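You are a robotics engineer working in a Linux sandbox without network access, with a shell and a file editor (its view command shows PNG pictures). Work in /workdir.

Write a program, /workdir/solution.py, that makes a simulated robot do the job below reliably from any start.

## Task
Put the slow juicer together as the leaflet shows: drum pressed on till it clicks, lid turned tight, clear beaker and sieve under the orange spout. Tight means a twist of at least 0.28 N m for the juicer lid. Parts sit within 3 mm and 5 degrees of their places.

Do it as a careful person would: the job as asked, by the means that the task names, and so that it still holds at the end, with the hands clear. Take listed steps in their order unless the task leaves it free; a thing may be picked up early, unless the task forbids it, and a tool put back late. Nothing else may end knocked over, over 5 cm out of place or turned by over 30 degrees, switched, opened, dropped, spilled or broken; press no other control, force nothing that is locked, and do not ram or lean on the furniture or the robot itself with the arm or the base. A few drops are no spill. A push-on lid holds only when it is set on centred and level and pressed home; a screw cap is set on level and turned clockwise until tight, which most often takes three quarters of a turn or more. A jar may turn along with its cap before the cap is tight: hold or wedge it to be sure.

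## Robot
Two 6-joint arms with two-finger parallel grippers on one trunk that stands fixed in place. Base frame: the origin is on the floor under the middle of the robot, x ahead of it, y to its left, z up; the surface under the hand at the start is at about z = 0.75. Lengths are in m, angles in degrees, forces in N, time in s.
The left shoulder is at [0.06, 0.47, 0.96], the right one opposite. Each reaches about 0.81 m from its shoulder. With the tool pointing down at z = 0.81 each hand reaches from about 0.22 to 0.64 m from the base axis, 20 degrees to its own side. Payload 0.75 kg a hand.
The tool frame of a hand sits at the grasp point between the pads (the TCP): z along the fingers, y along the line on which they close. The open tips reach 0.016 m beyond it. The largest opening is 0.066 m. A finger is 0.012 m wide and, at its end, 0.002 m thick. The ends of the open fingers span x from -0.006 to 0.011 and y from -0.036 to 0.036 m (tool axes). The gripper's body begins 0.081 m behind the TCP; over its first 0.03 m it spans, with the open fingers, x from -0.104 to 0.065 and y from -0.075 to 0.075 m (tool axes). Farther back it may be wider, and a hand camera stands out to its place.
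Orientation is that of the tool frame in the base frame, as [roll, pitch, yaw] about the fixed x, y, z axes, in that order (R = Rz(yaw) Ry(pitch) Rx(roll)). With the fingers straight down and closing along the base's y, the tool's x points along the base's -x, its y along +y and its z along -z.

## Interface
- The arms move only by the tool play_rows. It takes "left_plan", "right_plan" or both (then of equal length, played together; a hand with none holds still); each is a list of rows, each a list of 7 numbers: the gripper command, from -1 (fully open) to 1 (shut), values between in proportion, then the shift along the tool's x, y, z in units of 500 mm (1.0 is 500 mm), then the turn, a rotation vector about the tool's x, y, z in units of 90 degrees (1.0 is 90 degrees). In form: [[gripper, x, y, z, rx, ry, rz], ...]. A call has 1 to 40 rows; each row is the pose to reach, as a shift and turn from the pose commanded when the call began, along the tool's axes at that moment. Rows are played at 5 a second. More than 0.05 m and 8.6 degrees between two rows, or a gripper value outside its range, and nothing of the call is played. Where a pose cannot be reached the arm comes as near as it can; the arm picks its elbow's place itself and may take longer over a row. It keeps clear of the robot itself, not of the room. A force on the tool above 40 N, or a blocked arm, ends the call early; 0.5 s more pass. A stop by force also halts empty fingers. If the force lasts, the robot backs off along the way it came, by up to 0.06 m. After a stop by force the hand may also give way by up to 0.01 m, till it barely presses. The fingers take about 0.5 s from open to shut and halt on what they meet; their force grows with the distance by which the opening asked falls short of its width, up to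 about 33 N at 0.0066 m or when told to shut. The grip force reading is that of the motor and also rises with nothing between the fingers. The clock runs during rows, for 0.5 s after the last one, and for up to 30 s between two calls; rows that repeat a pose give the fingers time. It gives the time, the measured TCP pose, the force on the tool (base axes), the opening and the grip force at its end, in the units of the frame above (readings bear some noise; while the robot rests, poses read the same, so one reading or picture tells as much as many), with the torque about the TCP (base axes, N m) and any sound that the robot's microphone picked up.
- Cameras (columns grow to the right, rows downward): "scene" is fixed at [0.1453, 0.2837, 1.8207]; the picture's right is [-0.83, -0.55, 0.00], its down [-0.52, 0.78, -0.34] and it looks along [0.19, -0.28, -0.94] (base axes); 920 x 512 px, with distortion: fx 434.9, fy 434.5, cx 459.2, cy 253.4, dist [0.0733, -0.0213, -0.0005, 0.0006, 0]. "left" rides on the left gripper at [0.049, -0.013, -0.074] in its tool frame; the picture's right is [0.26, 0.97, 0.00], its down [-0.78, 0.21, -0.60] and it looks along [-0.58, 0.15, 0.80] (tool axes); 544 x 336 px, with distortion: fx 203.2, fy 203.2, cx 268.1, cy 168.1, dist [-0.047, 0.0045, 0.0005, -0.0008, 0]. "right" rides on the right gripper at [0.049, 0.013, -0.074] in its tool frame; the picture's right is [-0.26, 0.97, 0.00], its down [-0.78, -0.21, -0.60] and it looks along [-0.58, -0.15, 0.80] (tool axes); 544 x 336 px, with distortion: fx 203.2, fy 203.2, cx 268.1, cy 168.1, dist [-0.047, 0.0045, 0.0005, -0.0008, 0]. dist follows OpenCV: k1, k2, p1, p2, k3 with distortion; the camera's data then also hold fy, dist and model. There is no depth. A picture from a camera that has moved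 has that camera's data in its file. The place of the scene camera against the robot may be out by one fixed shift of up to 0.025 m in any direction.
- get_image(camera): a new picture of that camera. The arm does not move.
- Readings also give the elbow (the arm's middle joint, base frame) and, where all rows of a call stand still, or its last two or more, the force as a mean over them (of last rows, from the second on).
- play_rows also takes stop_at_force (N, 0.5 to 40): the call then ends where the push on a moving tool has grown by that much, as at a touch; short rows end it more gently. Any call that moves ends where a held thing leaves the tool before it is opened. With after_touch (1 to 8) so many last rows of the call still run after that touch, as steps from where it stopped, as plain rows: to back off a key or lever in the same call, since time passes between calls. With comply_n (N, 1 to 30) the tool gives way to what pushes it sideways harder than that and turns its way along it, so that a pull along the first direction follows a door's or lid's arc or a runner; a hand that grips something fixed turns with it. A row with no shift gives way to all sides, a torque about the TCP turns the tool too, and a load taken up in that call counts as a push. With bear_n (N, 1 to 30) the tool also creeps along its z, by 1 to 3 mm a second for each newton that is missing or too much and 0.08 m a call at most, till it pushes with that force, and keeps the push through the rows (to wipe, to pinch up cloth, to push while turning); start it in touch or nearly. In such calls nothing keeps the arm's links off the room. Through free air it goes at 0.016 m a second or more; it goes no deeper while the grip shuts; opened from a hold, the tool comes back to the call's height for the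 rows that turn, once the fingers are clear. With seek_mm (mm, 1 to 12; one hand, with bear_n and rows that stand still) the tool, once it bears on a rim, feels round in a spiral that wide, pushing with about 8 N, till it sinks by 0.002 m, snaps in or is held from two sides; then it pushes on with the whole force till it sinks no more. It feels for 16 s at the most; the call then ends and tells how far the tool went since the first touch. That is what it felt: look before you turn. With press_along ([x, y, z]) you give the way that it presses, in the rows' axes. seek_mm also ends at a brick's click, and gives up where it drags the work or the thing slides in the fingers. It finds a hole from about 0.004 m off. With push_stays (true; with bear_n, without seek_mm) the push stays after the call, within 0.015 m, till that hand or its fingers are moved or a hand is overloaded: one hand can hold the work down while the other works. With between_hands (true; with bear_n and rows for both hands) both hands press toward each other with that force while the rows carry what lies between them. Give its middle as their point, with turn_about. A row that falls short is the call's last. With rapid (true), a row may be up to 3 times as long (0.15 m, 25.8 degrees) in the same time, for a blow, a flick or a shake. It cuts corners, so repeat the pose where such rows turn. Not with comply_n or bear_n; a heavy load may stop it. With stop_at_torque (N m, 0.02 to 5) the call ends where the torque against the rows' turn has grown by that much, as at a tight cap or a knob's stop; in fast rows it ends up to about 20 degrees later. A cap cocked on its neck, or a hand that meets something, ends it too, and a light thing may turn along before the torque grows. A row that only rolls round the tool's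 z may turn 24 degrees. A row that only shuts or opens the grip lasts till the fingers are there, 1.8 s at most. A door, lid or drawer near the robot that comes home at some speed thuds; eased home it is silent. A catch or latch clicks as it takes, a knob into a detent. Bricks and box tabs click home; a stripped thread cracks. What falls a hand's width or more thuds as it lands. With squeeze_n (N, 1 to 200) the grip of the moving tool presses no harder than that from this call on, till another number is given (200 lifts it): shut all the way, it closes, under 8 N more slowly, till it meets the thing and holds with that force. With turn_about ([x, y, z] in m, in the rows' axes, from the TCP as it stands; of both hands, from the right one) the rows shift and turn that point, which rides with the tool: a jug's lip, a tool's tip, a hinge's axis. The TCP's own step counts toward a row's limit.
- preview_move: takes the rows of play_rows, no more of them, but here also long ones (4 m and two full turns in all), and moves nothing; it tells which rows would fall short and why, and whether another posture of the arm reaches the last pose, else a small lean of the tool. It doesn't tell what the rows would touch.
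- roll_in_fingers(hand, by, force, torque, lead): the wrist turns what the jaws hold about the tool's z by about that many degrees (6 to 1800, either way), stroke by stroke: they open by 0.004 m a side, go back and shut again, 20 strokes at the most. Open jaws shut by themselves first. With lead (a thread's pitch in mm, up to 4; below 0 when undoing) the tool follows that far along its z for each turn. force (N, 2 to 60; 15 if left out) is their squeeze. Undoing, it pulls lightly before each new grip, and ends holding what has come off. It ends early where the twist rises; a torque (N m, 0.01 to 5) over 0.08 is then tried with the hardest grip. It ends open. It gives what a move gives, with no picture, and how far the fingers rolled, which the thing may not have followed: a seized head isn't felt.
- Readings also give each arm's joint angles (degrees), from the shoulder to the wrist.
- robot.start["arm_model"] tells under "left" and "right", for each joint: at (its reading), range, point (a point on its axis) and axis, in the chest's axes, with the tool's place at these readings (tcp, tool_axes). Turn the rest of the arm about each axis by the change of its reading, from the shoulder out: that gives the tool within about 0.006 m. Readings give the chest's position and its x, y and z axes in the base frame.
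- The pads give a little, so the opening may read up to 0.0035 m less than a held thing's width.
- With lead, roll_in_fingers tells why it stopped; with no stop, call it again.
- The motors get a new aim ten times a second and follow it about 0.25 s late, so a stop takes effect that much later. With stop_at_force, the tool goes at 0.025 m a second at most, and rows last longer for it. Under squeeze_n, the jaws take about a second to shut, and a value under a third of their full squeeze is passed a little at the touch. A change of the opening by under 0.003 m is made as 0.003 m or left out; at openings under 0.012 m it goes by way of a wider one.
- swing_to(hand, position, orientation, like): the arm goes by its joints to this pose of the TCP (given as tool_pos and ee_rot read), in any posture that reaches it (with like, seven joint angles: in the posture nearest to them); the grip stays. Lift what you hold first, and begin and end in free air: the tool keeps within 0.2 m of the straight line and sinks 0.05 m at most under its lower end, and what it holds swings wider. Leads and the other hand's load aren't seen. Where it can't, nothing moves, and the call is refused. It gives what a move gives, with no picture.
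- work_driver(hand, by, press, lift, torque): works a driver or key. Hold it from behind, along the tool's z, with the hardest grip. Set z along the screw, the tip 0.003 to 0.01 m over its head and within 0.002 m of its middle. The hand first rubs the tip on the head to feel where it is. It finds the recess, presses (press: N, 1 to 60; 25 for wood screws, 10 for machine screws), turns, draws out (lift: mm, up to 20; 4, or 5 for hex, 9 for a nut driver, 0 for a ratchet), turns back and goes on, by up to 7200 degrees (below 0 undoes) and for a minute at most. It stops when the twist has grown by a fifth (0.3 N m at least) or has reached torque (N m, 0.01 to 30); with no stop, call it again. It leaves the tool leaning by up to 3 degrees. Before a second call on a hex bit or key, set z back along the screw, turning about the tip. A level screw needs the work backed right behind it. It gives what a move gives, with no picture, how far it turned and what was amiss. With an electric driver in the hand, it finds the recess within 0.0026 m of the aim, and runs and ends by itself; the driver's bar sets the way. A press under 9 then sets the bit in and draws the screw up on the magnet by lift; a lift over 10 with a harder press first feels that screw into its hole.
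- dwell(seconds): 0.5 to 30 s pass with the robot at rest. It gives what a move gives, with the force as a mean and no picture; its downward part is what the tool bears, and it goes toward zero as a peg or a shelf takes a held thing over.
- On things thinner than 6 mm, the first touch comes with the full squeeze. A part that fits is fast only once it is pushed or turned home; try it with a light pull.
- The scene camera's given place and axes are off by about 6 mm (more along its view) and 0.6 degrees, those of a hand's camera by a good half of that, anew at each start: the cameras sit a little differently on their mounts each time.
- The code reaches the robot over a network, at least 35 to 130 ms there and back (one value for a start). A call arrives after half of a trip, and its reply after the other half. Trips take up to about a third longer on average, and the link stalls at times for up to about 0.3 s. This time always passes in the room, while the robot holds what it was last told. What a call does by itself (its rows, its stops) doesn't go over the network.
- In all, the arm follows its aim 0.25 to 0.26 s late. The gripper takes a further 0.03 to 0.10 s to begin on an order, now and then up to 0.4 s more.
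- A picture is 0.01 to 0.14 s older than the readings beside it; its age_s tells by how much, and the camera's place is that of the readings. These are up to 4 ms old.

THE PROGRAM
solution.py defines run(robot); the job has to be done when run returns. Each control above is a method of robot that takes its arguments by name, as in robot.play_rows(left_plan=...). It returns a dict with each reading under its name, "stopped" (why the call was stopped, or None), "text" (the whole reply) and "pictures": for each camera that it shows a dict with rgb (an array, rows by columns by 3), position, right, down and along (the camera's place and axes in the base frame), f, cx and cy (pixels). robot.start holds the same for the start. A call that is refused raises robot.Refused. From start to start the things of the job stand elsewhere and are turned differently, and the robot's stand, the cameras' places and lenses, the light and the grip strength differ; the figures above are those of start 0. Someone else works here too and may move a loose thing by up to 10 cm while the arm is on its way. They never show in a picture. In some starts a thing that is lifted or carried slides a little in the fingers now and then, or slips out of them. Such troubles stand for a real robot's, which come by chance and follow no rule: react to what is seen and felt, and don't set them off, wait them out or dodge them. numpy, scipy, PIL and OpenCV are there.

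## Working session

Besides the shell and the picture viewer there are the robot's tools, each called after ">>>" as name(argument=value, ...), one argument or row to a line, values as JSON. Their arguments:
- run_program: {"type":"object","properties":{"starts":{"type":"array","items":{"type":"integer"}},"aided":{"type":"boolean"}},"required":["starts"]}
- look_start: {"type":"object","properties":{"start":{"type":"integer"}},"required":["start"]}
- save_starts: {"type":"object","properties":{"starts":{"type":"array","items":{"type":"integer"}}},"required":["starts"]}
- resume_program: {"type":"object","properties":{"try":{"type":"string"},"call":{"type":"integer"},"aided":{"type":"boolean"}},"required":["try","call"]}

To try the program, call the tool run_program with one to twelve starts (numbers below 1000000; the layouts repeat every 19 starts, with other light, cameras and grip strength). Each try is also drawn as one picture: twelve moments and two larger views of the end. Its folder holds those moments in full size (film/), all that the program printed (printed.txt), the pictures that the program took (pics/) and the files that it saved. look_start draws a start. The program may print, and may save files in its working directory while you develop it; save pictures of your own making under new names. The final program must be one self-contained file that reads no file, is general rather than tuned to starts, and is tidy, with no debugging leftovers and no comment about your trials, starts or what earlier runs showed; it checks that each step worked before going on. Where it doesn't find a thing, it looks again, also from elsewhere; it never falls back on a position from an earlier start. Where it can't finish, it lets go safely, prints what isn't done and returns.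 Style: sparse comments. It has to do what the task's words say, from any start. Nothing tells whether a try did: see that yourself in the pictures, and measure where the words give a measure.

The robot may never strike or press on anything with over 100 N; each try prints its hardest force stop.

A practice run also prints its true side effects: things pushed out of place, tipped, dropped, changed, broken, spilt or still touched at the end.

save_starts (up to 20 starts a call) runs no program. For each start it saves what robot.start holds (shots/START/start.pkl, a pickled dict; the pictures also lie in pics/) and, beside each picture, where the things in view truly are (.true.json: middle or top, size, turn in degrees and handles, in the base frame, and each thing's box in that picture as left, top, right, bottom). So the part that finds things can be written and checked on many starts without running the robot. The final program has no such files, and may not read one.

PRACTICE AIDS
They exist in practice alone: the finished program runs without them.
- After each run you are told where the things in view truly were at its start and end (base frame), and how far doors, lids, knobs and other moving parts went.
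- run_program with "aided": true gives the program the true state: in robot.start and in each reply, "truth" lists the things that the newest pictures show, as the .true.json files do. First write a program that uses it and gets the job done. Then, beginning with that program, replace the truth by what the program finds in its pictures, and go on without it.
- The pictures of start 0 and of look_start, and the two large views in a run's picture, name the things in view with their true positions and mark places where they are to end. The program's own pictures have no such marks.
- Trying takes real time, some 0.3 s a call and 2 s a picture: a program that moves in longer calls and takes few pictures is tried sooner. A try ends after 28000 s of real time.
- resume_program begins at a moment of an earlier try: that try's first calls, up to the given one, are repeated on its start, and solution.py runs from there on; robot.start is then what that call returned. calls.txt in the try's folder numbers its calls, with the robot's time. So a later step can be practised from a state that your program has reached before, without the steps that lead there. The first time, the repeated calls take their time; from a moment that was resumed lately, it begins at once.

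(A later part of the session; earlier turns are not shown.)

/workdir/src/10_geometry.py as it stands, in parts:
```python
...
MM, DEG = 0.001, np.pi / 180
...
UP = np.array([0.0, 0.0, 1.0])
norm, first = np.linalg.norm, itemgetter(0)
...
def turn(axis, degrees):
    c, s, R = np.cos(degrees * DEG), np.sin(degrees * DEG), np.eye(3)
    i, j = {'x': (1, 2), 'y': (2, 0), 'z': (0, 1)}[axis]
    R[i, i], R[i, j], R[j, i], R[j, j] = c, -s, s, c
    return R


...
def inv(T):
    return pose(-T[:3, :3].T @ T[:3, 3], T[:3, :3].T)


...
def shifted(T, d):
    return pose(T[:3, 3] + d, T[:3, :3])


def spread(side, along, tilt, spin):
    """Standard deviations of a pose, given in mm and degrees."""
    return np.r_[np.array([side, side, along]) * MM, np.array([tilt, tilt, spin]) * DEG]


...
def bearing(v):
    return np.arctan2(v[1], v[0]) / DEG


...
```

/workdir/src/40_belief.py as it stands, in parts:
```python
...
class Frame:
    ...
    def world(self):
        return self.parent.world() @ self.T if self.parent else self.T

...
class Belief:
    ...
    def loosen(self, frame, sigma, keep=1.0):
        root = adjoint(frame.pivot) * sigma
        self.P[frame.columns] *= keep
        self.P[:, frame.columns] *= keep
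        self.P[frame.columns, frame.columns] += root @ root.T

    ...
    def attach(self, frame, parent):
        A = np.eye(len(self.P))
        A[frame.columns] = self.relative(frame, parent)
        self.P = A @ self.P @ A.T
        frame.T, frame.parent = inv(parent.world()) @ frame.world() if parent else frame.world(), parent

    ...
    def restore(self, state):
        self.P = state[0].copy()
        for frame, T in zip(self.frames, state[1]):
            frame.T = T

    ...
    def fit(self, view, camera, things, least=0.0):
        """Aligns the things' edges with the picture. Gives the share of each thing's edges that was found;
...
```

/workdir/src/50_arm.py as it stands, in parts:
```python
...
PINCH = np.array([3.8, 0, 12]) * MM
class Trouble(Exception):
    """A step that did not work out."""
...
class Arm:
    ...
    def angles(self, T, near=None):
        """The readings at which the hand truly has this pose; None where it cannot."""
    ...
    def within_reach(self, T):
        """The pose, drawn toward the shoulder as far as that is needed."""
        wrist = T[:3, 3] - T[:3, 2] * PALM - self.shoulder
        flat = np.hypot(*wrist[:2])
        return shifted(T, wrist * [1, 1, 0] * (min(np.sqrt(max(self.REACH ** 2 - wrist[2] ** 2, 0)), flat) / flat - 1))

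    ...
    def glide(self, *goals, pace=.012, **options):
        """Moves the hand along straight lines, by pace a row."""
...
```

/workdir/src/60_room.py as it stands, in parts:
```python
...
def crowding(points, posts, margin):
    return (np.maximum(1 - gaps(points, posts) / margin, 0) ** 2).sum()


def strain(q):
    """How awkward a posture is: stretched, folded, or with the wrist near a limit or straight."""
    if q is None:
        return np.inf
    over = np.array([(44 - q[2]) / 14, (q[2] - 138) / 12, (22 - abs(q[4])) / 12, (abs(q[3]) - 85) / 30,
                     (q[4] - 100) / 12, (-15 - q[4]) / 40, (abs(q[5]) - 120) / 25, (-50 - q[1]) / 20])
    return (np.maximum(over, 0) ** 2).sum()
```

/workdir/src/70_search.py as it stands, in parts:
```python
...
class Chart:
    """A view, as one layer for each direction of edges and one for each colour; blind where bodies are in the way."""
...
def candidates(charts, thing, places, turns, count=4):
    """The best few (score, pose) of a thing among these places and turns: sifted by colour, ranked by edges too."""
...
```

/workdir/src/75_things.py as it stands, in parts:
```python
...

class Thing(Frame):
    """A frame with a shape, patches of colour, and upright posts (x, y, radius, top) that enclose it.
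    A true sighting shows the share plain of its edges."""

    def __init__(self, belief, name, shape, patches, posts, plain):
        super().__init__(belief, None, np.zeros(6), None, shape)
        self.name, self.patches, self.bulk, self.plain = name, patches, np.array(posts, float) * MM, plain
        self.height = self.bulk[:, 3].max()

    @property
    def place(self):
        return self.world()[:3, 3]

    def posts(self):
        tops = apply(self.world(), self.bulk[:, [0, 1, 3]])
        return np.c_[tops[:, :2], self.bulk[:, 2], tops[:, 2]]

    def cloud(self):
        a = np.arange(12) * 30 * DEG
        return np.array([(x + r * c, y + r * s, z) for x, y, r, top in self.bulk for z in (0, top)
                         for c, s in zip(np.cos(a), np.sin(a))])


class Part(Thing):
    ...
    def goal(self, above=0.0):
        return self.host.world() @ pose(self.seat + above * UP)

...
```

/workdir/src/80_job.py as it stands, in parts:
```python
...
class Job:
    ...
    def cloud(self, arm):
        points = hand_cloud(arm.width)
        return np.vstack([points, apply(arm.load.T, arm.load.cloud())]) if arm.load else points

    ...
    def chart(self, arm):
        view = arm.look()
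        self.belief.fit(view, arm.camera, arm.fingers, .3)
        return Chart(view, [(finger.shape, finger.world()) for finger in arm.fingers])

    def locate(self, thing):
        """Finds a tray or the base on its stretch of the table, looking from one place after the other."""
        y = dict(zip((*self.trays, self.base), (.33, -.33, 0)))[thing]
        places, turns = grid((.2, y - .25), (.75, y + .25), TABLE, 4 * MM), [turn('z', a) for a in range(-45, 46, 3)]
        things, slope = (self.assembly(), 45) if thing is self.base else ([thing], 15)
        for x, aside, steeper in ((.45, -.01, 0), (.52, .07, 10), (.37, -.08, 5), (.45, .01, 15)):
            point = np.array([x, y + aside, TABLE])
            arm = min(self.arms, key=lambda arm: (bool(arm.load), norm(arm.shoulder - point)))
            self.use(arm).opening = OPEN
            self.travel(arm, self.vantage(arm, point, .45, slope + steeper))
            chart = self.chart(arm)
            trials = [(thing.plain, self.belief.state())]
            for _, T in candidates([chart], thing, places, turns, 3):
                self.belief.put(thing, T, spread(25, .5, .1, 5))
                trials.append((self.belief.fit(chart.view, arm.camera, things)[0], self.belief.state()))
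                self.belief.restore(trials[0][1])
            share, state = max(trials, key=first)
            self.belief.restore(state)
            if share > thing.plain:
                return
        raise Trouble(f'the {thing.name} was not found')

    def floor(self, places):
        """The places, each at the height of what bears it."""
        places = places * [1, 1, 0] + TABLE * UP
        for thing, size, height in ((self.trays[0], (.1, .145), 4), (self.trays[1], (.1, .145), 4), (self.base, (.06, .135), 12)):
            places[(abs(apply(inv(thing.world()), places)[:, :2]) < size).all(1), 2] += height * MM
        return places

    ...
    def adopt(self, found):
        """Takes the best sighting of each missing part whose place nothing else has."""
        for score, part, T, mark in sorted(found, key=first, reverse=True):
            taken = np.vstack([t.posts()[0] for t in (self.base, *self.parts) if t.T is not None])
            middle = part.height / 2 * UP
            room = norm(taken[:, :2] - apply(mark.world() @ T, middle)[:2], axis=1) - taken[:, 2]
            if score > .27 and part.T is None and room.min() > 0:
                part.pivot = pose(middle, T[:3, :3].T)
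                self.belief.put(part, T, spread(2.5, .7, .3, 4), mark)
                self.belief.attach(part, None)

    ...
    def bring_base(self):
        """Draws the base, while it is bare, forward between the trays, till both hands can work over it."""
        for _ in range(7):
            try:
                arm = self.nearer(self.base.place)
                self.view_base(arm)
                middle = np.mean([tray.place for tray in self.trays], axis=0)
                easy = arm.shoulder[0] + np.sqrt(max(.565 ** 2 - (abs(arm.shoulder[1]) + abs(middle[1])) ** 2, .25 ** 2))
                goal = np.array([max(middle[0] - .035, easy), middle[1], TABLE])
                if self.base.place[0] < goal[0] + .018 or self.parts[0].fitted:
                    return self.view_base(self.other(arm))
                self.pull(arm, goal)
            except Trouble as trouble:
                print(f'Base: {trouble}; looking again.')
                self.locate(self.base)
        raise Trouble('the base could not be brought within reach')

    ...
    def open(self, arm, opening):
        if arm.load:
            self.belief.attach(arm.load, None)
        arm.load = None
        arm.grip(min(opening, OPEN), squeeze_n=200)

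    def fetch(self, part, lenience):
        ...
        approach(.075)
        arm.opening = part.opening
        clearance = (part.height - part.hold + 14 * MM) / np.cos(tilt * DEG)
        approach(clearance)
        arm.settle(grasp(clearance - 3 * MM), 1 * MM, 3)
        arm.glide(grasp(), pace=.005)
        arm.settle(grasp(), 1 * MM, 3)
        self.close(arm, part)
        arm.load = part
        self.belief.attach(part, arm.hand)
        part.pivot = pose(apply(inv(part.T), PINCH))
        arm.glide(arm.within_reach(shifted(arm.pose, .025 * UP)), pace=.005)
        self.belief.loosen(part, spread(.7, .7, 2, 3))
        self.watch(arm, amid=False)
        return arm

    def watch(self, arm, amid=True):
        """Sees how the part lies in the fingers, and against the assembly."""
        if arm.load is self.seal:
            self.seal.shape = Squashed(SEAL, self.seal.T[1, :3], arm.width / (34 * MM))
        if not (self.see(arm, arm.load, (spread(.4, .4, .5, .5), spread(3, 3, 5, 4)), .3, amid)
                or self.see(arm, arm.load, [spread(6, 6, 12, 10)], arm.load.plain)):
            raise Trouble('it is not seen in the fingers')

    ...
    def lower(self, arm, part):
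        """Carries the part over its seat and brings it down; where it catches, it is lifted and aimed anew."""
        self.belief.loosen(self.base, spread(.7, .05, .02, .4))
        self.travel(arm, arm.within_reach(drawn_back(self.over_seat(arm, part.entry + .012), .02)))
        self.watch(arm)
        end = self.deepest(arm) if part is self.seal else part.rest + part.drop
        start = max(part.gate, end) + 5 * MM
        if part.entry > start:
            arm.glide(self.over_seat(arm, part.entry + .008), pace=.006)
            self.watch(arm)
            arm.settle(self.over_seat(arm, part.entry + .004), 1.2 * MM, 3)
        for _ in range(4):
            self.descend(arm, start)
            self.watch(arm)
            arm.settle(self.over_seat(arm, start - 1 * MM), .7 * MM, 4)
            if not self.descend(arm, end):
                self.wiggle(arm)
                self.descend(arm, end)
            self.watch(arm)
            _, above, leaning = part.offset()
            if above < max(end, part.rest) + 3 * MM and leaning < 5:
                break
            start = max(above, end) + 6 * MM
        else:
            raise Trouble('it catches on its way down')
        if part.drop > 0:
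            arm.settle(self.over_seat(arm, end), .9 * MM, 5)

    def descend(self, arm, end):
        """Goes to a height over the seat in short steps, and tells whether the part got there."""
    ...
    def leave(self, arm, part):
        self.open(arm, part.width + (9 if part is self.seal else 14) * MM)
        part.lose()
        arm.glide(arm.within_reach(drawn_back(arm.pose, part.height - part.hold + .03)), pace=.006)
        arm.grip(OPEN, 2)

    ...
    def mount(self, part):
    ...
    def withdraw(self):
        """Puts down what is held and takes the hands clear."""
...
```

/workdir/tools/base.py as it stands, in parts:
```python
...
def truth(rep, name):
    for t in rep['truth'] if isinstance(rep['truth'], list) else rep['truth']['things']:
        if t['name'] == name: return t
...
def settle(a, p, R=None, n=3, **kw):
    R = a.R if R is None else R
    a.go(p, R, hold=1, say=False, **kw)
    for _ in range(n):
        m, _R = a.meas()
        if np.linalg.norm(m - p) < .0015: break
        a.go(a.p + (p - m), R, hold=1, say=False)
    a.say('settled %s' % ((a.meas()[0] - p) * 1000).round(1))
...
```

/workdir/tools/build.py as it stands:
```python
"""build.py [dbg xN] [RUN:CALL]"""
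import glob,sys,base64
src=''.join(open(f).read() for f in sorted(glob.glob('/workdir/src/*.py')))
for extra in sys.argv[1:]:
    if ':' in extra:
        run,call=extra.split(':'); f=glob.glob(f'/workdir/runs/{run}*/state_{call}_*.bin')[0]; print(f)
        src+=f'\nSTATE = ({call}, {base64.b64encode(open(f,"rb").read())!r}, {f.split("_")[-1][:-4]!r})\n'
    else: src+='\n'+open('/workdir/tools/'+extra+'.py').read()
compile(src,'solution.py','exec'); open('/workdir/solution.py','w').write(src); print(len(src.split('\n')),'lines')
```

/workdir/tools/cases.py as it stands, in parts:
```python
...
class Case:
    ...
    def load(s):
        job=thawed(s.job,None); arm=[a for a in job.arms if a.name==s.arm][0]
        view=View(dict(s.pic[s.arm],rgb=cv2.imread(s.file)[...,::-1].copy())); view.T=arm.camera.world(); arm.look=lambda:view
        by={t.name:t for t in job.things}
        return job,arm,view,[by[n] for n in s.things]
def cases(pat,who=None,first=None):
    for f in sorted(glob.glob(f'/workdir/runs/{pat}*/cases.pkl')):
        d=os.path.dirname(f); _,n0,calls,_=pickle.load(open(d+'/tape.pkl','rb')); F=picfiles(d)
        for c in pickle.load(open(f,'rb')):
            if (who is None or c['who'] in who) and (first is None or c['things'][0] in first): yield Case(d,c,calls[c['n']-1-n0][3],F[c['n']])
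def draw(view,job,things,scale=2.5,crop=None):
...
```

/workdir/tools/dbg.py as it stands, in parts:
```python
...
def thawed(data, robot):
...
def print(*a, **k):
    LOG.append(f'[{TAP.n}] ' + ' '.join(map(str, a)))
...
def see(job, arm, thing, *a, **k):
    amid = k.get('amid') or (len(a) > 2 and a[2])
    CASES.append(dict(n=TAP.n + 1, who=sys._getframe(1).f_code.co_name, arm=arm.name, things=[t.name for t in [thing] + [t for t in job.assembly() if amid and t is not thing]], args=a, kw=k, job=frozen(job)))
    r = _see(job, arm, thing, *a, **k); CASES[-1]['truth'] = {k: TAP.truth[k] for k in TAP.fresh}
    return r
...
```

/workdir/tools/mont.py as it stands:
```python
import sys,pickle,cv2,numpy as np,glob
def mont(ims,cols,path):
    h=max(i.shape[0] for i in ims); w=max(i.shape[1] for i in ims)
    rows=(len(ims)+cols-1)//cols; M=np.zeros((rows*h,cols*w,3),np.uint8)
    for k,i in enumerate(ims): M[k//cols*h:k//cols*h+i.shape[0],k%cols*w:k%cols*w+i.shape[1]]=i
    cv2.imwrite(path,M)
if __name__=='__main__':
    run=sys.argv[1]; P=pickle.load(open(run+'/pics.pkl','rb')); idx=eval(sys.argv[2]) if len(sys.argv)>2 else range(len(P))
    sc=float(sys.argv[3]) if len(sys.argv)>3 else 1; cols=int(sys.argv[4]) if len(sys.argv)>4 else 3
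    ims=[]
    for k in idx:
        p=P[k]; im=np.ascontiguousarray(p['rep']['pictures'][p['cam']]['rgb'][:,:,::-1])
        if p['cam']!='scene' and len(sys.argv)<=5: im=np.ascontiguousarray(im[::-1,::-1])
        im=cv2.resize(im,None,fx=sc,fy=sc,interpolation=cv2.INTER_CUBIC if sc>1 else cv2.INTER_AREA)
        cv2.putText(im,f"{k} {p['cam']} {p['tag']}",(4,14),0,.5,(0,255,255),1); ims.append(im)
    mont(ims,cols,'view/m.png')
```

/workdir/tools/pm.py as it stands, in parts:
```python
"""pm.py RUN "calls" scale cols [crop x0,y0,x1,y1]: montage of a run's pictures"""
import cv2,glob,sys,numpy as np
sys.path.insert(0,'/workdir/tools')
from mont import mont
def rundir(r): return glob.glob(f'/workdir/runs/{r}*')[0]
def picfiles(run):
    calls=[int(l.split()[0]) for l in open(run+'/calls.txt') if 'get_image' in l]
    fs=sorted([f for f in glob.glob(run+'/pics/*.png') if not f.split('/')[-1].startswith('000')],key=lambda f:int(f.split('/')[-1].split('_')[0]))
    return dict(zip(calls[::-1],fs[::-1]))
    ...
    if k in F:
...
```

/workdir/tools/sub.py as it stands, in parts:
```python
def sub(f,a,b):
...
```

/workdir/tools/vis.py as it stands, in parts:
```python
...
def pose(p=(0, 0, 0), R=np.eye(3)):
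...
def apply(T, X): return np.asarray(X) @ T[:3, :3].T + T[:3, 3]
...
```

```bash
cd /workdir/tools; cat > slides.py <<'E'
from cases import *
import collections
S=collections.defaultdict(list)
for pat in sys.argv[1:]:
  for f in sorted(glob.glob(f'/workdir/runs/{pat}*/cases.pkl')):
    C=pickle.load(open(f,'rb')); prev=None; k=0
    for c in C:
        if c['who']!='watch': k=0; continue
        k+=1
        if k in (2,3):
            try: job=thawed(c['job'],None)
            except Exception as e: continue
            arm=[a for a in job.arms if a.name==c['arm']][0]; p=arm.load
            S[p.name,k-1].append((round((apply(inv(p.T),PINCH)[2]-p.hold)*1000,1),f.split('/')[-2][:3]+'_'+f.split('/')[-2][9:]))
for k in sorted(S):
    v=np.array([x[0] for x in S[k]]); print(k,len(v),np.percentile(v,(0,10,50,90)).round(1),sorted(S[k])[-4:])
E
time python3 slides.py 037 041 046
```

```text
('auger', 1) 26 [-1.8 -1.3 -0.2  0.8] [(np.float64(0.6), '041_78'), (np.float64(1.0), '037_63'), (np.float64(1.4), '041_71'), (np.float64(1.6), '041_76')]
('auger', 2) 26 [-2.1 -1.4 -0.6  0.4] [(np.float64(0.3), '041_78'), (np.float64(0.5), '041_71'), (np.float64(0.6), '037_63'), (np.float64(0.8), '041_76')]
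('black beaker', 1) 27 [-1.2 -1.1 -0.3  0.4] [(np.float64(0.3), '046_81'), (np.float64(0.5), '041_70'), (np.float64(0.6), '037_67'), (np.float64(1.3), '041_74')]
('black beaker', 2) 27 [-1.3 -1.1 -0.2  0.4] [(np.float64(0.4), '037_67'), (np.float64(0.4), '046_81'), (np.float64(1.7), '041_74'), (np.float64(5.7), '041_70')]
('cage', 1) 27 [-1.  -0.6  0.1  0.9] [(np.float64(0.9), '037_63'), (np.float64(0.9), '046_84'), (np.float64(1.2), '037_58'), (np.float64(1.5), '037_66')]
('cage', 2) 27 [-1.1 -0.7  0.   0.8] [(np.float64(0.8), '046_84'), (np.float64(0.9), '037_63'), (np.float64(1.0), '037_58'), (np.float64(1.5), '037_66')]
('clear beaker', 1) 27 [-1.2 -1.1 -0.2  0.2] [(np.float64(0.1), '046_89'), (np.float64(0.3), '041_78'), (np.float64(0.5), '046_81'), (np.float64(0.6), '041_69')]
('clear beaker', 2) 27 [-1.2 -1.1 -0.3  0.2] [(np.float64(0.2), '041_78'), (np.float64(0.3), '046_81'), (np.float64(0.5), '041_69'), (np.float64(10.0), '041_70')]
('drum', 1) 31 [-2.4 -1.   0.2  1.3] [(np.float64(1.3), '037_62'), (np.float64(1.5), '037_59'), (np.float64(1.6), '041_76'), (np.float64(2.3), '037_58')]
('drum', 2) 31 [-2.9 -1.2  0.1  1.3] [(np.float64(1.3), '037_62'), (np.float64(1.4), '037_59'), (np.float64(1.4), '041_76'), (np.float64(2.1), '037_58')]
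('feed cone', 1) 26 [-0.8 -0.3  0.5  1.2] [(np.float64(1.1), '041_75'), (np.float64(1.2), '037_60'), (np.float64(1.2), '037_61'), (np.float64(1.4), '041_72')]
('feed cone', 2) 26 [-1.  -0.2  0.4  1.2] [(np.float64(1.1), '037_62'), (np.float64(1.2), '041_72'), (np.float64(1.8), '037_63'), (np.float64(4.3), '046_82')]
('lid', 1) 26 [-1.2 -0.5  0.   1. ] [(np.float64(0.8), '037_59'), (np.float64(1.1), '041_68'), (np.float64(1.1), '041_77'), (np.float64(1.1), '046_81')]
('lid', 2) 26 [-1.  -0.2  0.2  1.4] [(np.float64(1.3), '046_81'), (np.float64(1.4), '041_77'), (np.float64(1.8), '037_55'), (np.float64(2.4), '041_74')]
('pusher', 1) 26 [-2.6 -1.8 -1.2 -0.2] [(np.float64(-0.3), '041_79'), (np.float64(-0.2), '046_82'), (np.float64(-0.1), '041_68'), (np.float64(0.2), '037_64')]
('pusher', 2) 26 [-2.7 -1.8 -1.1  0.2] [(np.float64(-0.0), '041_68'), (np.float64(0.4), '037_55'), (np.float64(2.2), '046_84'), (np.float64(5.7), '037_60')]
('seal', 1) 27 [-1.5 -1.  -0.5  0.5] [(np.float64(0.4), '041_77'), (np.float64(0.6), '041_74'), (np.float64(1.0), '037_57'), (np.float64(1.0), '041_75')]
('seal', 2) 27 [-1.6 -1.1 -0.5  0.9] [(np.float64(0.9), '037_57'), (np.float64(1.0), '041_75'), (np.float64(2.1), '046_82'), (np.float64(3.0), '037_63')]
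('sieve', 1) 27 [-1.3 -0.6  0.1  0.7] [(np.float64(0.7), '037_63'), (np.float64(0.8), '037_64'), (np.float64(1.2), '041_79'), (np.float64(1.4), '046_89')]
('sieve', 2) 27 [-1.2 -0.6  0.   0.9] [(np.float64(0.6), '041_71'), (np.float64(1.3), '041_79'), (np.float64(1.3), '046_89'), (np.float64(4.1), '037_63')]
('strainer', 1) 26 [-1.3 -0.9  0.   0.6] [(np.float64(0.6), '041_74'), (np.float64(0.7), '041_70'), (np.float64(1.5), '037_58'), (np.float64(1.6), '041_72')]
('strainer', 2) 26 [-1.6 -1.2  0.   0.8] [(np.float64(0.6), '037_67'), (np.float64(0.9), '041_70'), (np.float64(1.2), '041_72'), (np.float64(1.4), '037_58')]
real	0m4.951s
user	0m3.354s
sys	0m0.790s
```

```bash
cd /workdir/tools; PYTHONPATH=. python3 - <<'E'
from sub import *
J='80_job.py'
sub(J,"""                trials.append((self.belief.fit(chart.view, arm.camera, things)[0], self.belief.state()))
                self.belief.restore(trials[0][1])
            share, state = max(trials, key=first)
            self.belief.restore(state)
            if share > thing.plain:
""","""                share = self.belief.fit(chart.view, arm.camera, things)[0]
                trials.append((share - 2 * norm(thing.place - T[:3, 3]), self.belief.state()))
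                self.belief.restore(trials[0][1])
            merit, state = max(trials, key=first)
            self.belief.restore(state)
            if merit > thing.plain:
""")
sub(J,"""                print(f'Base: {trouble}; looking again.')
""","""                print(f'Base: {trouble}; looking again.')
                self.belief.P *= 2
""")
sub(J,"""            if score > .27 and part.T is None and room.min() > 0:
""","""            if part.T is None and score > (.27 if room.min() > 0 else .4):
""")
sub(J,'''"""Takes the best sighting of each missing part whose place nothing else has."""''','''"""Takes the best sighting of each missing part; where something else is thought to stand, only a clear one."""''')
sub(J,"""        arm.load = part
        self.belief.attach(part, arm.hand)
        part.pivot = pose(apply(inv(part.T), PINCH))
        arm.glide(arm.within_reach(shifted(arm.pose, .025 * UP)), pace=.005)
        self.belief.loosen(part, spread(.7, .7, 2, 3))
        self.watch(arm, amid=False)
        return arm
""","""        arm.load, stood = part, part.world()
        self.belief.attach(part, arm.hand)
        part.pivot = pose(apply(inv(part.T), PINCH))
        arm.glide(arm.within_reach(shifted(arm.pose, .025 * UP)), pace=.005)
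        self.belief.loosen(part, spread(.7, .7, 2, 3))
        self.watch(arm, amid=False)
        if apply(inv(part.T), PINCH)[2] > part.hold + 2.7 * MM + lenience / 20:
            arm.glide(shifted(arm.pose, stood[:3, 3] - part.place), pace=.005, free=False)
            self.leave(arm, part)
            raise Trouble('it slid in the fingers and has been set back')
        return arm
""")
sub('75_things.py',"""        return np.array([(x + r * c, y + r * s, z) for x, y, r, top in self.bulk for z in (0, top)
                         for c, s in zip(np.cos(a), np.sin(a))])""","""        return np.array([(x + r * c, y + r * s, z) for x, y, r, top in self.bulk for z in (0, top)
                         for c, s in [(0, 0), *zip(np.cos(a), np.sin(a))]])""")
E
grep -n "def put_down" -A16 ../src/80_job.py; cat x10.py
```

```text
356:    def put_down(self, arm):
357-        """Stands what the hand holds on a free spot of its tray."""
358-        part, tray = arm.load, self.trays[self.arms.index(arm)]
359-        self.see(arm, part, (spread(.4, .4, .5, .5), spread(4, 4, 8, 6)), part.plain)
360-        cloud, posts, options = self.cloud(arm), self.posts(part), []
361-        for spot in apply(tray.world(), grid((-.06, -.1), (.061, .101), 4 * MM, .02)):
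362-            for swing in range(-150, 151, 25):
363-                T = self.carrying(arm, pose(spot), arm.heading(spot) + swing)
364-                options.append((strain(arm.angles(T)) + 10 * crowding(apply(T, cloud), posts, .03) + abs(swing) / 100, T))
365-        T = min(options, key=first)[1]
366-        self.travel(arm, arm.within_reach(shifted(T, .03 * UP)))
367-        arm.glide(shifted(T, 3 * MM * UP), pace=.005, free=False)
368-        self.open(arm, part.opening)
369-        arm.glide(arm.within_reach(drawn_back(arm.pose, part.height - part.hold + .03)), pace=.006)
370-        part.lose()
371-
372-    # ---- fitting

SHIFT = {'cage': ('lower', (.05, .04)), 'strainer': ('seated', (-.02, -.06)), 'lid': ('lower', (.0, .06)), 'pusher': ('lower', (.04, -.03))}
def corrupt(name):
    f = getattr(Job, name)
    def g(job, arm, part, *a):
        if SHIFT.get(part.name, (0,))[0] == name:
            d = SHIFT.pop(part.name)[1]; job.base.T = job.base.T @ pose([*d, 0], turn('z', 8)); print('CORRUPTED', part.name, d)
        return f(job, arm, part, *a)
    setattr(Job, name, g)
corrupt('lower'); corrupt('seated')
_cand = candidates
def candidates(charts, thing, *a):
    r = _cand(charts, thing, *a)
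    if thing.name == 'base': print('scene base', [(round(s, 2), mm(T[:2, 3]), round(bearing(T[:3, 0]))) for s, T in r])
    return r
```

```bash
cd /workdir/tools; PYTHONPATH=. python3 - <<'E'
from sub import *
J='80_job.py'
sub(J,"""                options.append((strain(arm.angles(T)) + 10 * crowding(apply(T, cloud), posts, .03) + abs(swing) / 100, T))
""","""                beyond = (abs(apply(inv(tray.world()) @ T @ part.T, part.cloud())[:, :2]) > TRAY_FLOOR).mean()
                options.append((strain(arm.angles(T)) + 10 * crowding(apply(T, cloud), posts, .03) + 30 * beyond + abs(swing) / 100, T))
""")
sub(J,"""((self.trays[0], (.1, .145), 4), (self.trays[1], (.1, .145), 4), (self.base, (.06, .135), 12))""","""((self.trays[0], TRAY_FLOOR, 4), (self.trays[1], TRAY_FLOOR, 4), (self.base, (.06, .135), 12))""")
sub('75_things.py',"""class Thing(Frame):""","""TRAY_FLOOR = .1, .145


class Thing(Frame):""")
sub(J,"""        else:
            raise Trouble('it catches on its way down')
        if part.drop > 0:
            arm.settle(self.over_seat(arm, end), .9 * MM, 5)
""","""        else:
            if above > min(part.gate + 3 * MM, part.entry - 4 * MM):
                raise Trouble('it catches on its way down')
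            return
        if part.drop > 0:
            arm.settle(self.over_seat(arm, end), .9 * MM, 5)
""")
E
cat > x14.py <<'E'

_fetch = Job.fetch
WRONG = [17]
def fetch(job, part, lenience):
    arm = _fetch(job, part, lenience)
    if part is job.drum and WRONG:
        job.bias = WRONG.pop() * (1 if job.base.place[0] > .38 else -1); print('CORRUPT', job.bias)
    else: job.bias = 0
    return arm
Job.fetch = fetch
_over = Job.over_seat
def over_seat(job, arm, height):
    T = _over(job, arm, height); G = arm.load.goal()
    return G @ pose(R=turn('z', job.bias)) @ inv(G) @ T
Job.over_seat = over_seat
def resume(job, tag):
    job.mount(job.drum); print('DONE'); job.withdraw()
E
cd ..; ls runs/046_start84 | grep drum;  python3 tools/build.py dbg x14 046_start89:153
```

```text
state_157_before_drum.bin
/workdir/runs/046_start89/state_153_before_drum.bin
1716 lines
```

>>> resume_program(
  try="046_start89",
  call=153,
  aided=true,
)

```text
start 89: the program ran to its end; ended at 657 s after 199 calls; force stops 0; side effects: none; picture: runs/048_start89/film.png
truly, at the start (base frame, m): slow juicer base middle [0.55, 0.055, 0.813], turned -90.0 degrees; green wiper cage middle [0.499, 0.258, 0.781], turned -90.0 degrees; clear juice beaker middle [0.387, 0.464, 0.786], turned -90.0 degrees; froth sieve middle [0.387, 0.37, 0.769], turned -90.0 degrees; orange seal middle [0.387, 0.288, 0.759], turned -90.0 degrees; cone strainer middle [0.494, -0.273, 0.786], turned -87.0 degrees; black pulp beaker middle [0.498, -0.367, 0.786], turned -87.0 degrees; brown auger middle [0.371, -0.163, 0.788], turned -87.0 degrees; cream feed cone middle [0.381, -0.254, 0.771], turned -87.0 degrees; black pusher middle [0.385, -0.348, 0.79], turned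 -87.0 degrees; juicing drum middle [0.499, 0.415, 0.779], turned -90.0 degrees; juicer lid middle [0.483, -0.164, 0.796], turned -87.0 degrees; right juicer tray middle [0.437, -0.26, 0.756], turned -87.0 degrees; bar spoon middle [0.575, -0.31, 0.754], turned 88.0 degrees; left juicer tray middle [0.445, 0.36, 0.756], turned -90.0 degrees; blue ice cream ball middle [0.663, -0.22, 0.779], turned -10.0 degrees
truly, at the end (base frame, m): slow juicer base middle [0.414, 0.052, 0.813], turned -85.0 degrees; green wiper cage middle [0.499, 0.258, 0.781], turned -90.0 degrees; clear juice beaker middle [0.405, 0.146, 0.794], turned -110.0 degrees; froth sieve middle [0.405, 0.146, 0.819], turned -89.0 degrees; orange seal middle [0.387, 0.288, 0.759], turned -90.0 degrees; cone strainer middle [0.494, -0.273, 0.786], turned -87.0 degrees; black pulp beaker middle [0.423, -0.041, 0.794], turned -47.0 degrees; brown auger middle [0.371, -0.163, 0.788], turned -87.0 degrees; cream feed cone middle [0.381, -0.254, 0.771], turned -87.0 degrees; black pusher middle [0.385, -0.348, 0.79], turned -87.0 degrees; juicing drum middle [0.414, 0.053, 0.875], turned -85.0 degrees; juicer lid middle [0.483, -0.164, 0.796], turned -87.0 degrees; left juicer tray middle [0.445, 0.36, 0.756], turned -90.0 degrees; right juicer tray middle [0.437, -0.26, 0.756], turned -87.0 degrees
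[163] CORRUPT 17
[213] Drum: it does not sit in its place.
[283] Drum: it does not sit in its place.
[350] DONE
```

```bash
cd /workdir; grep -v 'move' runs/048_start89/log.txt | cut -c1-170 | grep -v 'play' | awk '!/ fit / || /\[(21[0-9]|22[0-9]|23[0-5])\]/' | head -90
```

```text
[153] == [153] before drum  cpu 1
[153]   choose drum left [0.2, 20.0, -1.0, -36.0, -30.0]
[153]   choose drum right [inf, 20.0, 1.0, 124.0, 130.0]
[161]   held 1.8
[163]     watch drum belief [119.1, 350.9, -71.0] 0.9 true [116.1, 352.2, -73.0] 1 yaw -6.0
[163] CORRUPT 17
[165]     watch drum belief [-8.4, 1.9, 53.9] 0.6 true [-8.8, 2.8, 53.0] 1 yaw 17.0
[167]     watch drum belief [-1.2, 1.1, 33.5] 0.2 true [-1.8, 2.2, 33.0] 0 yaw 18.0
[172]     watch drum belief [1.0, -0.2, 13.9] 0.5 true [0.1, 1.0, 13.0] 0 yaw 18.0
[178]     watch drum belief [0.5, -0.8, 9.4] 0.8 true [0.1, 1.0, 8.0] 1 yaw 17.0
[180]     watch drum belief [-0.6, 0.2, 16.6] 0.4 true [-0.9, 1.1, 17.0] 0 yaw 18.0
[189]     watch drum belief [-0.0, -0.4, 9.7] 0.4 true [-0.9, 1.1, 9.0] 1 yaw 18.0
[191]     watch drum belief [0.4, -0.6, 16.5] 0.3 true [0.1, 1.0, 17.0] 0 yaw 18.0
[198]     watch drum belief [0.7, -1.0, 9.4] 0.8 true [0.0, -0.0, 8.0] 1 yaw 18.0
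[200]     watch drum belief [-0.2, -0.7, 17.5] 0.5 true [-0.9, 1.1, 17.0] 0 yaw 17.0
[207]     watch drum belief [0.5, -1.0, 9.3] 0.8 true [0.0, -0.0, 8.0] 1 yaw 18.0
[207]   lowered drum belief [0.5, -1.0, 9.3] 0.8 true [0.0, -0.0, 8.0] 1 yaw 18.0
[211]    fit drum 0.52 d5.1; base 0.77 d0.5; clear  0.56 d0.6; black  0.81 d0.5; sieve 0.61 d0.5
[211]    fit drum 0.66 d8.5; base 0.78 d0.5; clear  0.55 d0.5; black  0.81 d0.4; sieve 0.62 d0.5
[211]    fit drum 0.67 d8.2; base 0.78 d0.5; clear  0.55 d0.5; black  0.81 d0.4; sieve 0.63 d0.5
[213]    fit drum 0.57 d5.4; base 0.73 d1.5; black  0.52 d1.3
[213]    fit drum 0.71 d8.6; base 0.73 d0.9; black  0.56 d0.8
[213]    fit drum 0.73 d8.6; base 0.72 d0.9; black  0.45 d0.8
[213]   NOT SEATED drum belief [0.2, -1.5, 8.9] 0.7 true [0.0, -0.0, 9.0] 1 yaw 18.0
[213] Drum: it does not sit in its place.
[214]   recovered
[216]    fit drum 0.52 d4.1; base 0.75 d0.4; clear  0.42 d0.3; black  0.61 d0.8; sieve 0.82 d0.4
[216]    fit drum 0.66 d8.7; base 0.76 d0.6; clear  0.38 d0.5; black  0.62 d0.8; sieve 0.81 d0.6
[216]    fit drum 0.66 d8.6; base 0.76 d0.6; clear  0.38 d0.6; black  0.62 d0.8; sieve 0.81 d0.6
[218]    fit drum 0.47 d2.6; base 0.71 d0.7; black  0.44 d0.7
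[218]    fit drum 0.71 d8.4; base 0.70 d0.8; black  0.53 d0.8
[218]    fit drum 0.73 d8.4; base 0.70 d0.7; black  0.44 d0.7
[218]   NOT SEATED drum belief [0.0, -1.4, 8.8] 0.6 true [0.0, -0.0, 9.0] 1 yaw 18.0
[218]   choose drum left [0.0, 20.0, 1.0, -49.9, -50.0]
[218]   choose drum right [0.4, 25.0, -1.0, 50.1, 50.0]
[220]    fit drum 0.70 d1.5
[220]    fit drum 0.68 d1.5
[222]    fit drum 0.73 d0.8
[222]    fit drum 0.69 d0.9
[228]   held 2.5
[230]    fit drum 0.68 d1.5
[230]    fit drum 0.69 d1.6
[230]     watch drum belief [-2.3, 1.2, 33.5] 2.4 true [-1.7, 3.2, 30.0] 2 yaw 19.0
[232]    fit drum 0.69 d0.2; base 0.57 d0.6; black  0.50 d0.7
[232]    fit drum 0.69 d0.1; base 0.56 d0.7; black  0.51 d0.8
[232]     watch drum belief [-4.4, 5.6, 54.5] 0.3 true [-4.5, 6.4, 54.0] 0 yaw 17.0
[234]    fit drum 0.69 d0.1; base 0.60 d0.3; black  0.59 d0.3
[234]    fit drum 0.70 d0.1; base 0.60 d0.3; black  0.60 d0.2
[234]     watch drum belief [0.4, 2.1, 33.0] 0.4 true [0.3, 3.0, 33.0] 0 yaw 18.0
[239]     watch drum belief [-0.5, -0.2, 15.7] 0.3 true [-0.9, 1.1, 16.0] 0 yaw 18.0
[249]     watch drum belief [0.3, -1.6, 9.5] 4.5 true [2.1, 0.8, 5.0] 5 yaw 19.0
[251]     watch drum belief [1.3, -0.2, 10.4] 4.1 true [0.0, -0.0, 7.0] 4 yaw 14.0
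[258]     watch drum belief [0.5, -1.4, 8.6] 0.9 true [0.1, 1.0, 8.0] 1 yaw 13.0
[260]     watch drum belief [0.4, -0.7, 13.3] 1.1 true [0.1, 1.0, 13.0] 1 yaw 13.0
[267]     watch drum belief [0.5, -1.2, 8.6] 0.9 true [0.1, 1.0, 8.0] 1 yaw 13.0
[269]     watch drum belief [-0.5, 0.5, 13.1] 0.2 true [-0.8, 2.1, 14.0] 0 yaw 14.0
[277]     watch drum belief [0.7, -0.7, 8.7] 0.9 true [1.1, 0.9, 8.0] 1 yaw 13.0
[277]   lowered drum belief [0.7, -0.7, 8.7] 0.9 true [1.1, 0.9, 8.0] 1 yaw 13.0
[283]   NOT SEATED drum belief [0.7, -0.5, 8.9] 0.6 true [1.1, 0.9, 8.0] 1 yaw 13.0
[283] Drum: it does not sit in its place.
[284]   recovered
[288]   NOT SEATED drum belief [0.7, -1.2, 6.6] 0.7 true [1.1, 0.9, 8.0] 1 yaw 13.0
[288]   choose drum left [0.0, 20.0, 1.0, -47.4, -50.0]
[288]   choose drum right [0.4, 25.0, 1.0, 62.6, 60.0]
[297]   held 2.5
[299]     watch drum belief [1.3, 1.3, 31.2] 1.0 true [1.3, 2.9, 32.0] 1 yaw 12.0
[301]     watch drum belief [-6.1, 7.1, 56.5] 0.1 true [-6.3, 8.6, 57.0] 0 yaw 11.0
[303]     watch drum belief [-1.0, 1.1, 32.2] 0.5 true [-0.8, 2.1, 32.0] 1 yaw 11.0
[308]     watch drum belief [0.3, -0.2, 15.8] 0.4 true [0.1, 1.0, 16.0] 0 yaw 11.0
[318]     watch drum belief [0.5, -1.5, 8.9] 2.7 true [1.1, 0.9, 6.0] 3 yaw 10.0
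[320]     watch drum belief [1.0, -0.5, 13.7] 2.0 true [0.1, 1.0, 12.0] 2 yaw 12.0
[328]     watch drum belief [0.3, -1.6, 8.8] 3.4 true [2.1, 0.8, 5.0] 3 yaw 6.0
[330]     watch drum belief [1.1, -0.4, 11.3] 3.5 true [0.0, -0.0, 8.0] 3 yaw 2.0
[336]     watch drum belief [0.4, -0.8, 0.2] 0.1 true [0.1, 1.0, 1.0] 0 yaw 0.0
[336]   lowered drum belief [0.4, -0.8, 0.2] 0.1 true [0.1, 1.0, 1.0] 0 yaw 0.0
[340]   SEATED drum belief [0.3, -0.7, 0.0] 0.1 true [0.1, 1.0, 1.0] 0 yaw 0.0
[349]    call 349 says None | heard: snap
[350] DONE
[351]   recovered
```

```bash
cd /workdir/tools; cat > yaw.py <<'E'
from cases import *
from mont import mont
ims=[]
for c in cases(sys.argv[1],first=['drum']):
    if len(sys.argv)>2 and c.n not in eval(sys.argv[2]): continue
    job,arm,view,things=c.load(); d=job.drum; b=job.belief
    t=c.truth.get('drum'); 
    if not t: continue
    job.see(arm,d,*c.args,**c.kw)
    true=(t['yaw']+90-bearing(d.world()[:3,0])+180)%360-180
    s0=b.state(); out=[]
    for a in range(-30,31,6):
        b.restore(s0); d.T=d.T@pose(R=turn('z',a)); d.pivot=np.eye(4); b.loosen(d,spread(.3,.3,.2,3)); s=b.fit(view,arm.camera,things)[0]
        out.append((s,(t['yaw']+90-bearing(d.world()[:3,0])+180)%360-180))
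    best=max(out)
    print(c.tag,c.n,c.who[:5],c.arm[0],'err %5.1f'%true,' '.join('%2d'%(s*100) for s,_ in out),'-> %.1f'%best[1])
    b.restore(s0); d.T=d.T@pose(R=turn('z',true)); view.T=arm.camera.world(); ims.append(draw(view,job,[d],2,crop=150))
mont(ims[:8],4,'/workdir/view/m.png')
E
python3 yaw.py 048 "[155,157,163,211,213,216,218,220,222,230,232,239,281,283,286,288,290,292,299,301]"
```

```text
89 155 appro l err  -0.7 61 62 62 63 72 72 72 64 63 63 63 -> -0.6
89 157 appro l err  -0.3 57 58 61 61 71 71 71 63 63 61 63 -> -0.3
89 163 watch l err  -0.6 56 55 57 59 69 69 69 64 65 66 64 -> -0.6
89 211 seate l err  13.8 64 64 64 65 64 65 66 74 74 66 64 -> -0.0
89 213 seate l err  10.6 71 71 72 72 70 70 74 74 71 70 71 -> 0.4
89 216 seate l err  21.0 63 64 66 65 66 65 65 66 71 71 67 -> -0.0
89 218 seate l err  17.0 68 70 70 72 70 69 69 73 73 70 70 -> 0.5
89 220 appro l err  16.8 65 66 68 68 69 70 70 73 73 73 72 -> 0.1
89 222 appro l err  14.4 65 67 68 69 72 72 72 75 75 74 75 -> 0.0
89 230 watch l err  16.7 59 59 62 62 66 67 69 71 70 70 70 -> 2.7
89 232 watch l err  17.0 61 60 61 64 68 69 69 72 70 71 71 -> 2.4
89 239 watch l err  17.1 62 62 66 66 68 71 71 73 73 73 74 -> -12.9
89 281 seate l err   9.9 68 68 71 72 73 74 74 74 72 72 72 -> 0.0
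89 283 seate l err   8.2 71 72 73 73 71 70 76 76 72 71 71 -> -0.0
89 286 seate l err  14.2 65 63 65 66 66 66 65 70 71 65 65 -> -0.5
89 288 seate l err   9.5 70 70 73 72 70 71 75 75 71 71 71 -> -0.2
89 290 appro l err  10.9 64 67 67 66 68 70 73 72 70 71 71 -> -0.3
89 292 appro l err  10.9 64 64 65 66 67 70 70 73 72 73 75 -> -21.1
89 299 watch l err  10.7 60 61 61 62 69 69 72 72 71 71 72 -> -18.5
89 301 watch l err  10.7 60 61 61 63 66 69 71 71 70 71 71 -> -21.8
```

View /workdir/view/m.png

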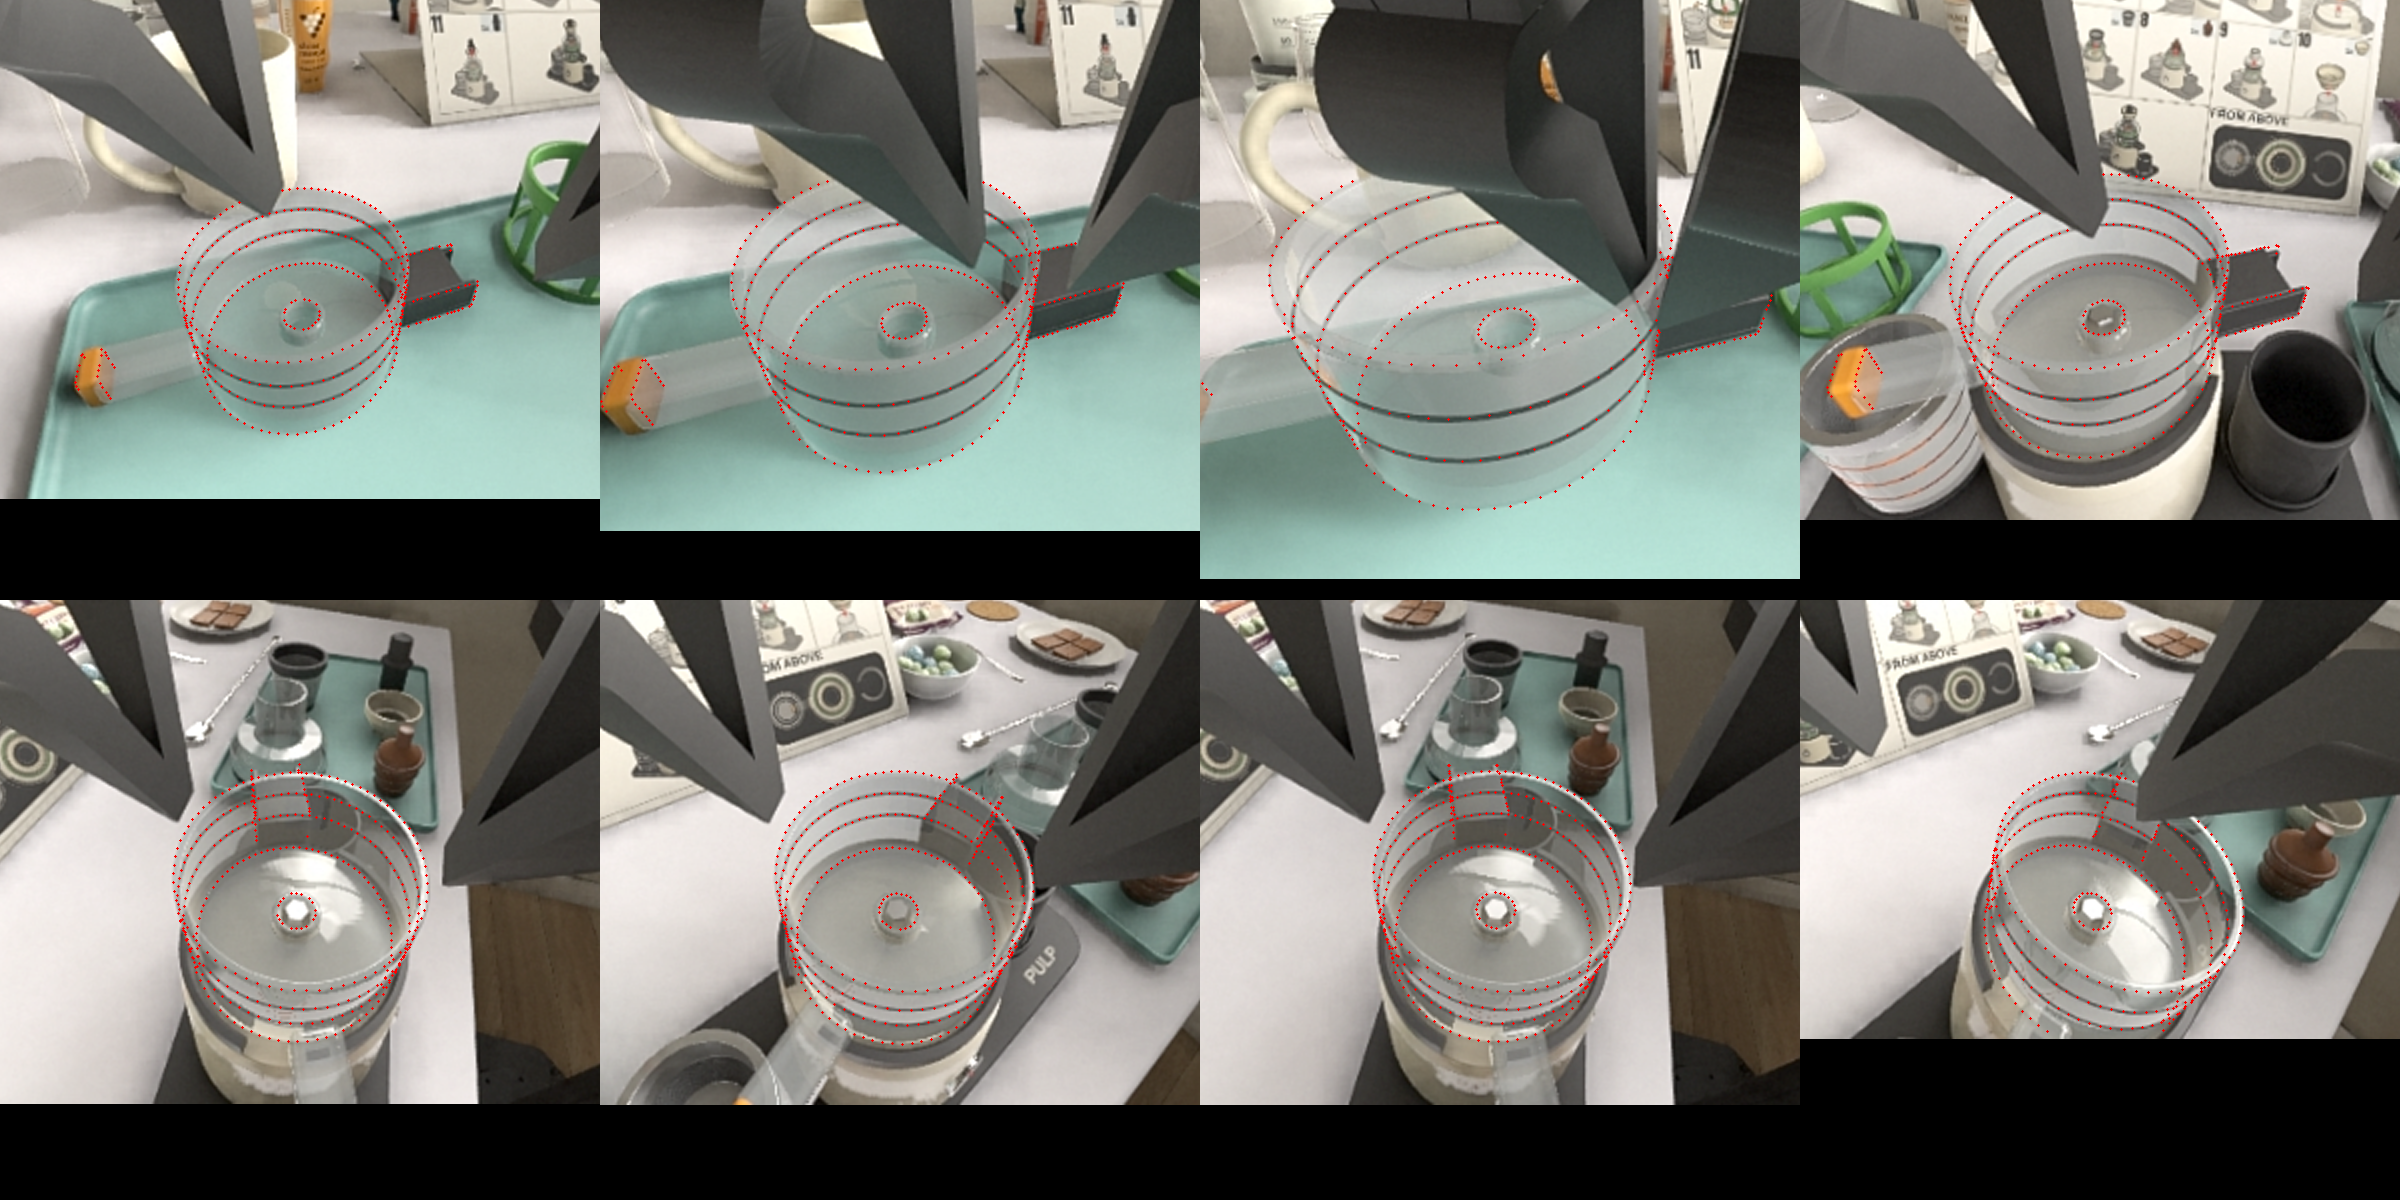

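```bash
cd /workdir/tools; cat > yaw2.py <<'E'
from cases import *
for c in cases(sys.argv[1],first=['drum']):
    if len(sys.argv)>2 and c.n not in eval(sys.argv[2]): continue
    job,arm,view,things=c.load(); d=job.drum; b=job.belief
    t=c.truth.get('drum'); 
    if not t or c.who=='watch': continue
    job.see(arm,d,*c.args,**c.kw); view.T=arm.camera.world()
    err=lambda T:(t['yaw']+90-bearing(T[:3,0])+180)%360-180
    chart=Chart(view,[(f.shape,f.world()) for f in arm.fingers])
    R=d.world()[:3,:3]
    r=candidates([chart],d,d.place[None],[R@turn('z',a) for a in range(-40,41,1)],1)
    print(c.tag,c.n,c.who[:5],c.arm[0],'err %5.1f'%err(d.world()),[(round(s,2),round(err(T),1)) for s,T in r])
E
python3 yaw2.py 048
```

```text
89 155 appro l err  -0.7 [(np.float64(0.53), np.float64(-0.7))]
89 157 appro l err  -0.3 [(np.float64(0.49), np.float64(0.7))]
89 211 seate l err  13.8 [(np.float64(0.55), np.float64(-0.2))]
89 213 seate l err  10.6 [(np.float64(0.48), np.float64(28.6))]
89 216 seate l err  21.0 [(np.float64(0.49), np.float64(-1.0))]
89 218 seate l err  17.0 [(np.float64(0.48), np.float64(26.0))]
89 220 appro l err  16.8 [(np.float64(0.46), np.float64(1.8))]
89 222 appro l err  14.4 [(np.float64(0.45), np.float64(0.4))]
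89 281 seate l err   9.9 [(np.float64(0.47), np.float64(-17.1))]
89 283 seate l err   8.2 [(np.float64(0.47), np.float64(22.2))]
89 286 seate l err  14.2 [(np.float64(0.55), np.float64(0.2))]
89 288 seate l err   9.5 [(np.float64(0.48), np.float64(21.5))]
89 290 appro l err  10.9 [(np.float64(0.46), np.float64(-0.1))]
89 292 appro l err  10.9 [(np.float64(0.45), np.float64(9.9))]
89 340 seate l err  -0.4 [(np.float64(0.45), np.float64(-24.4))]
```

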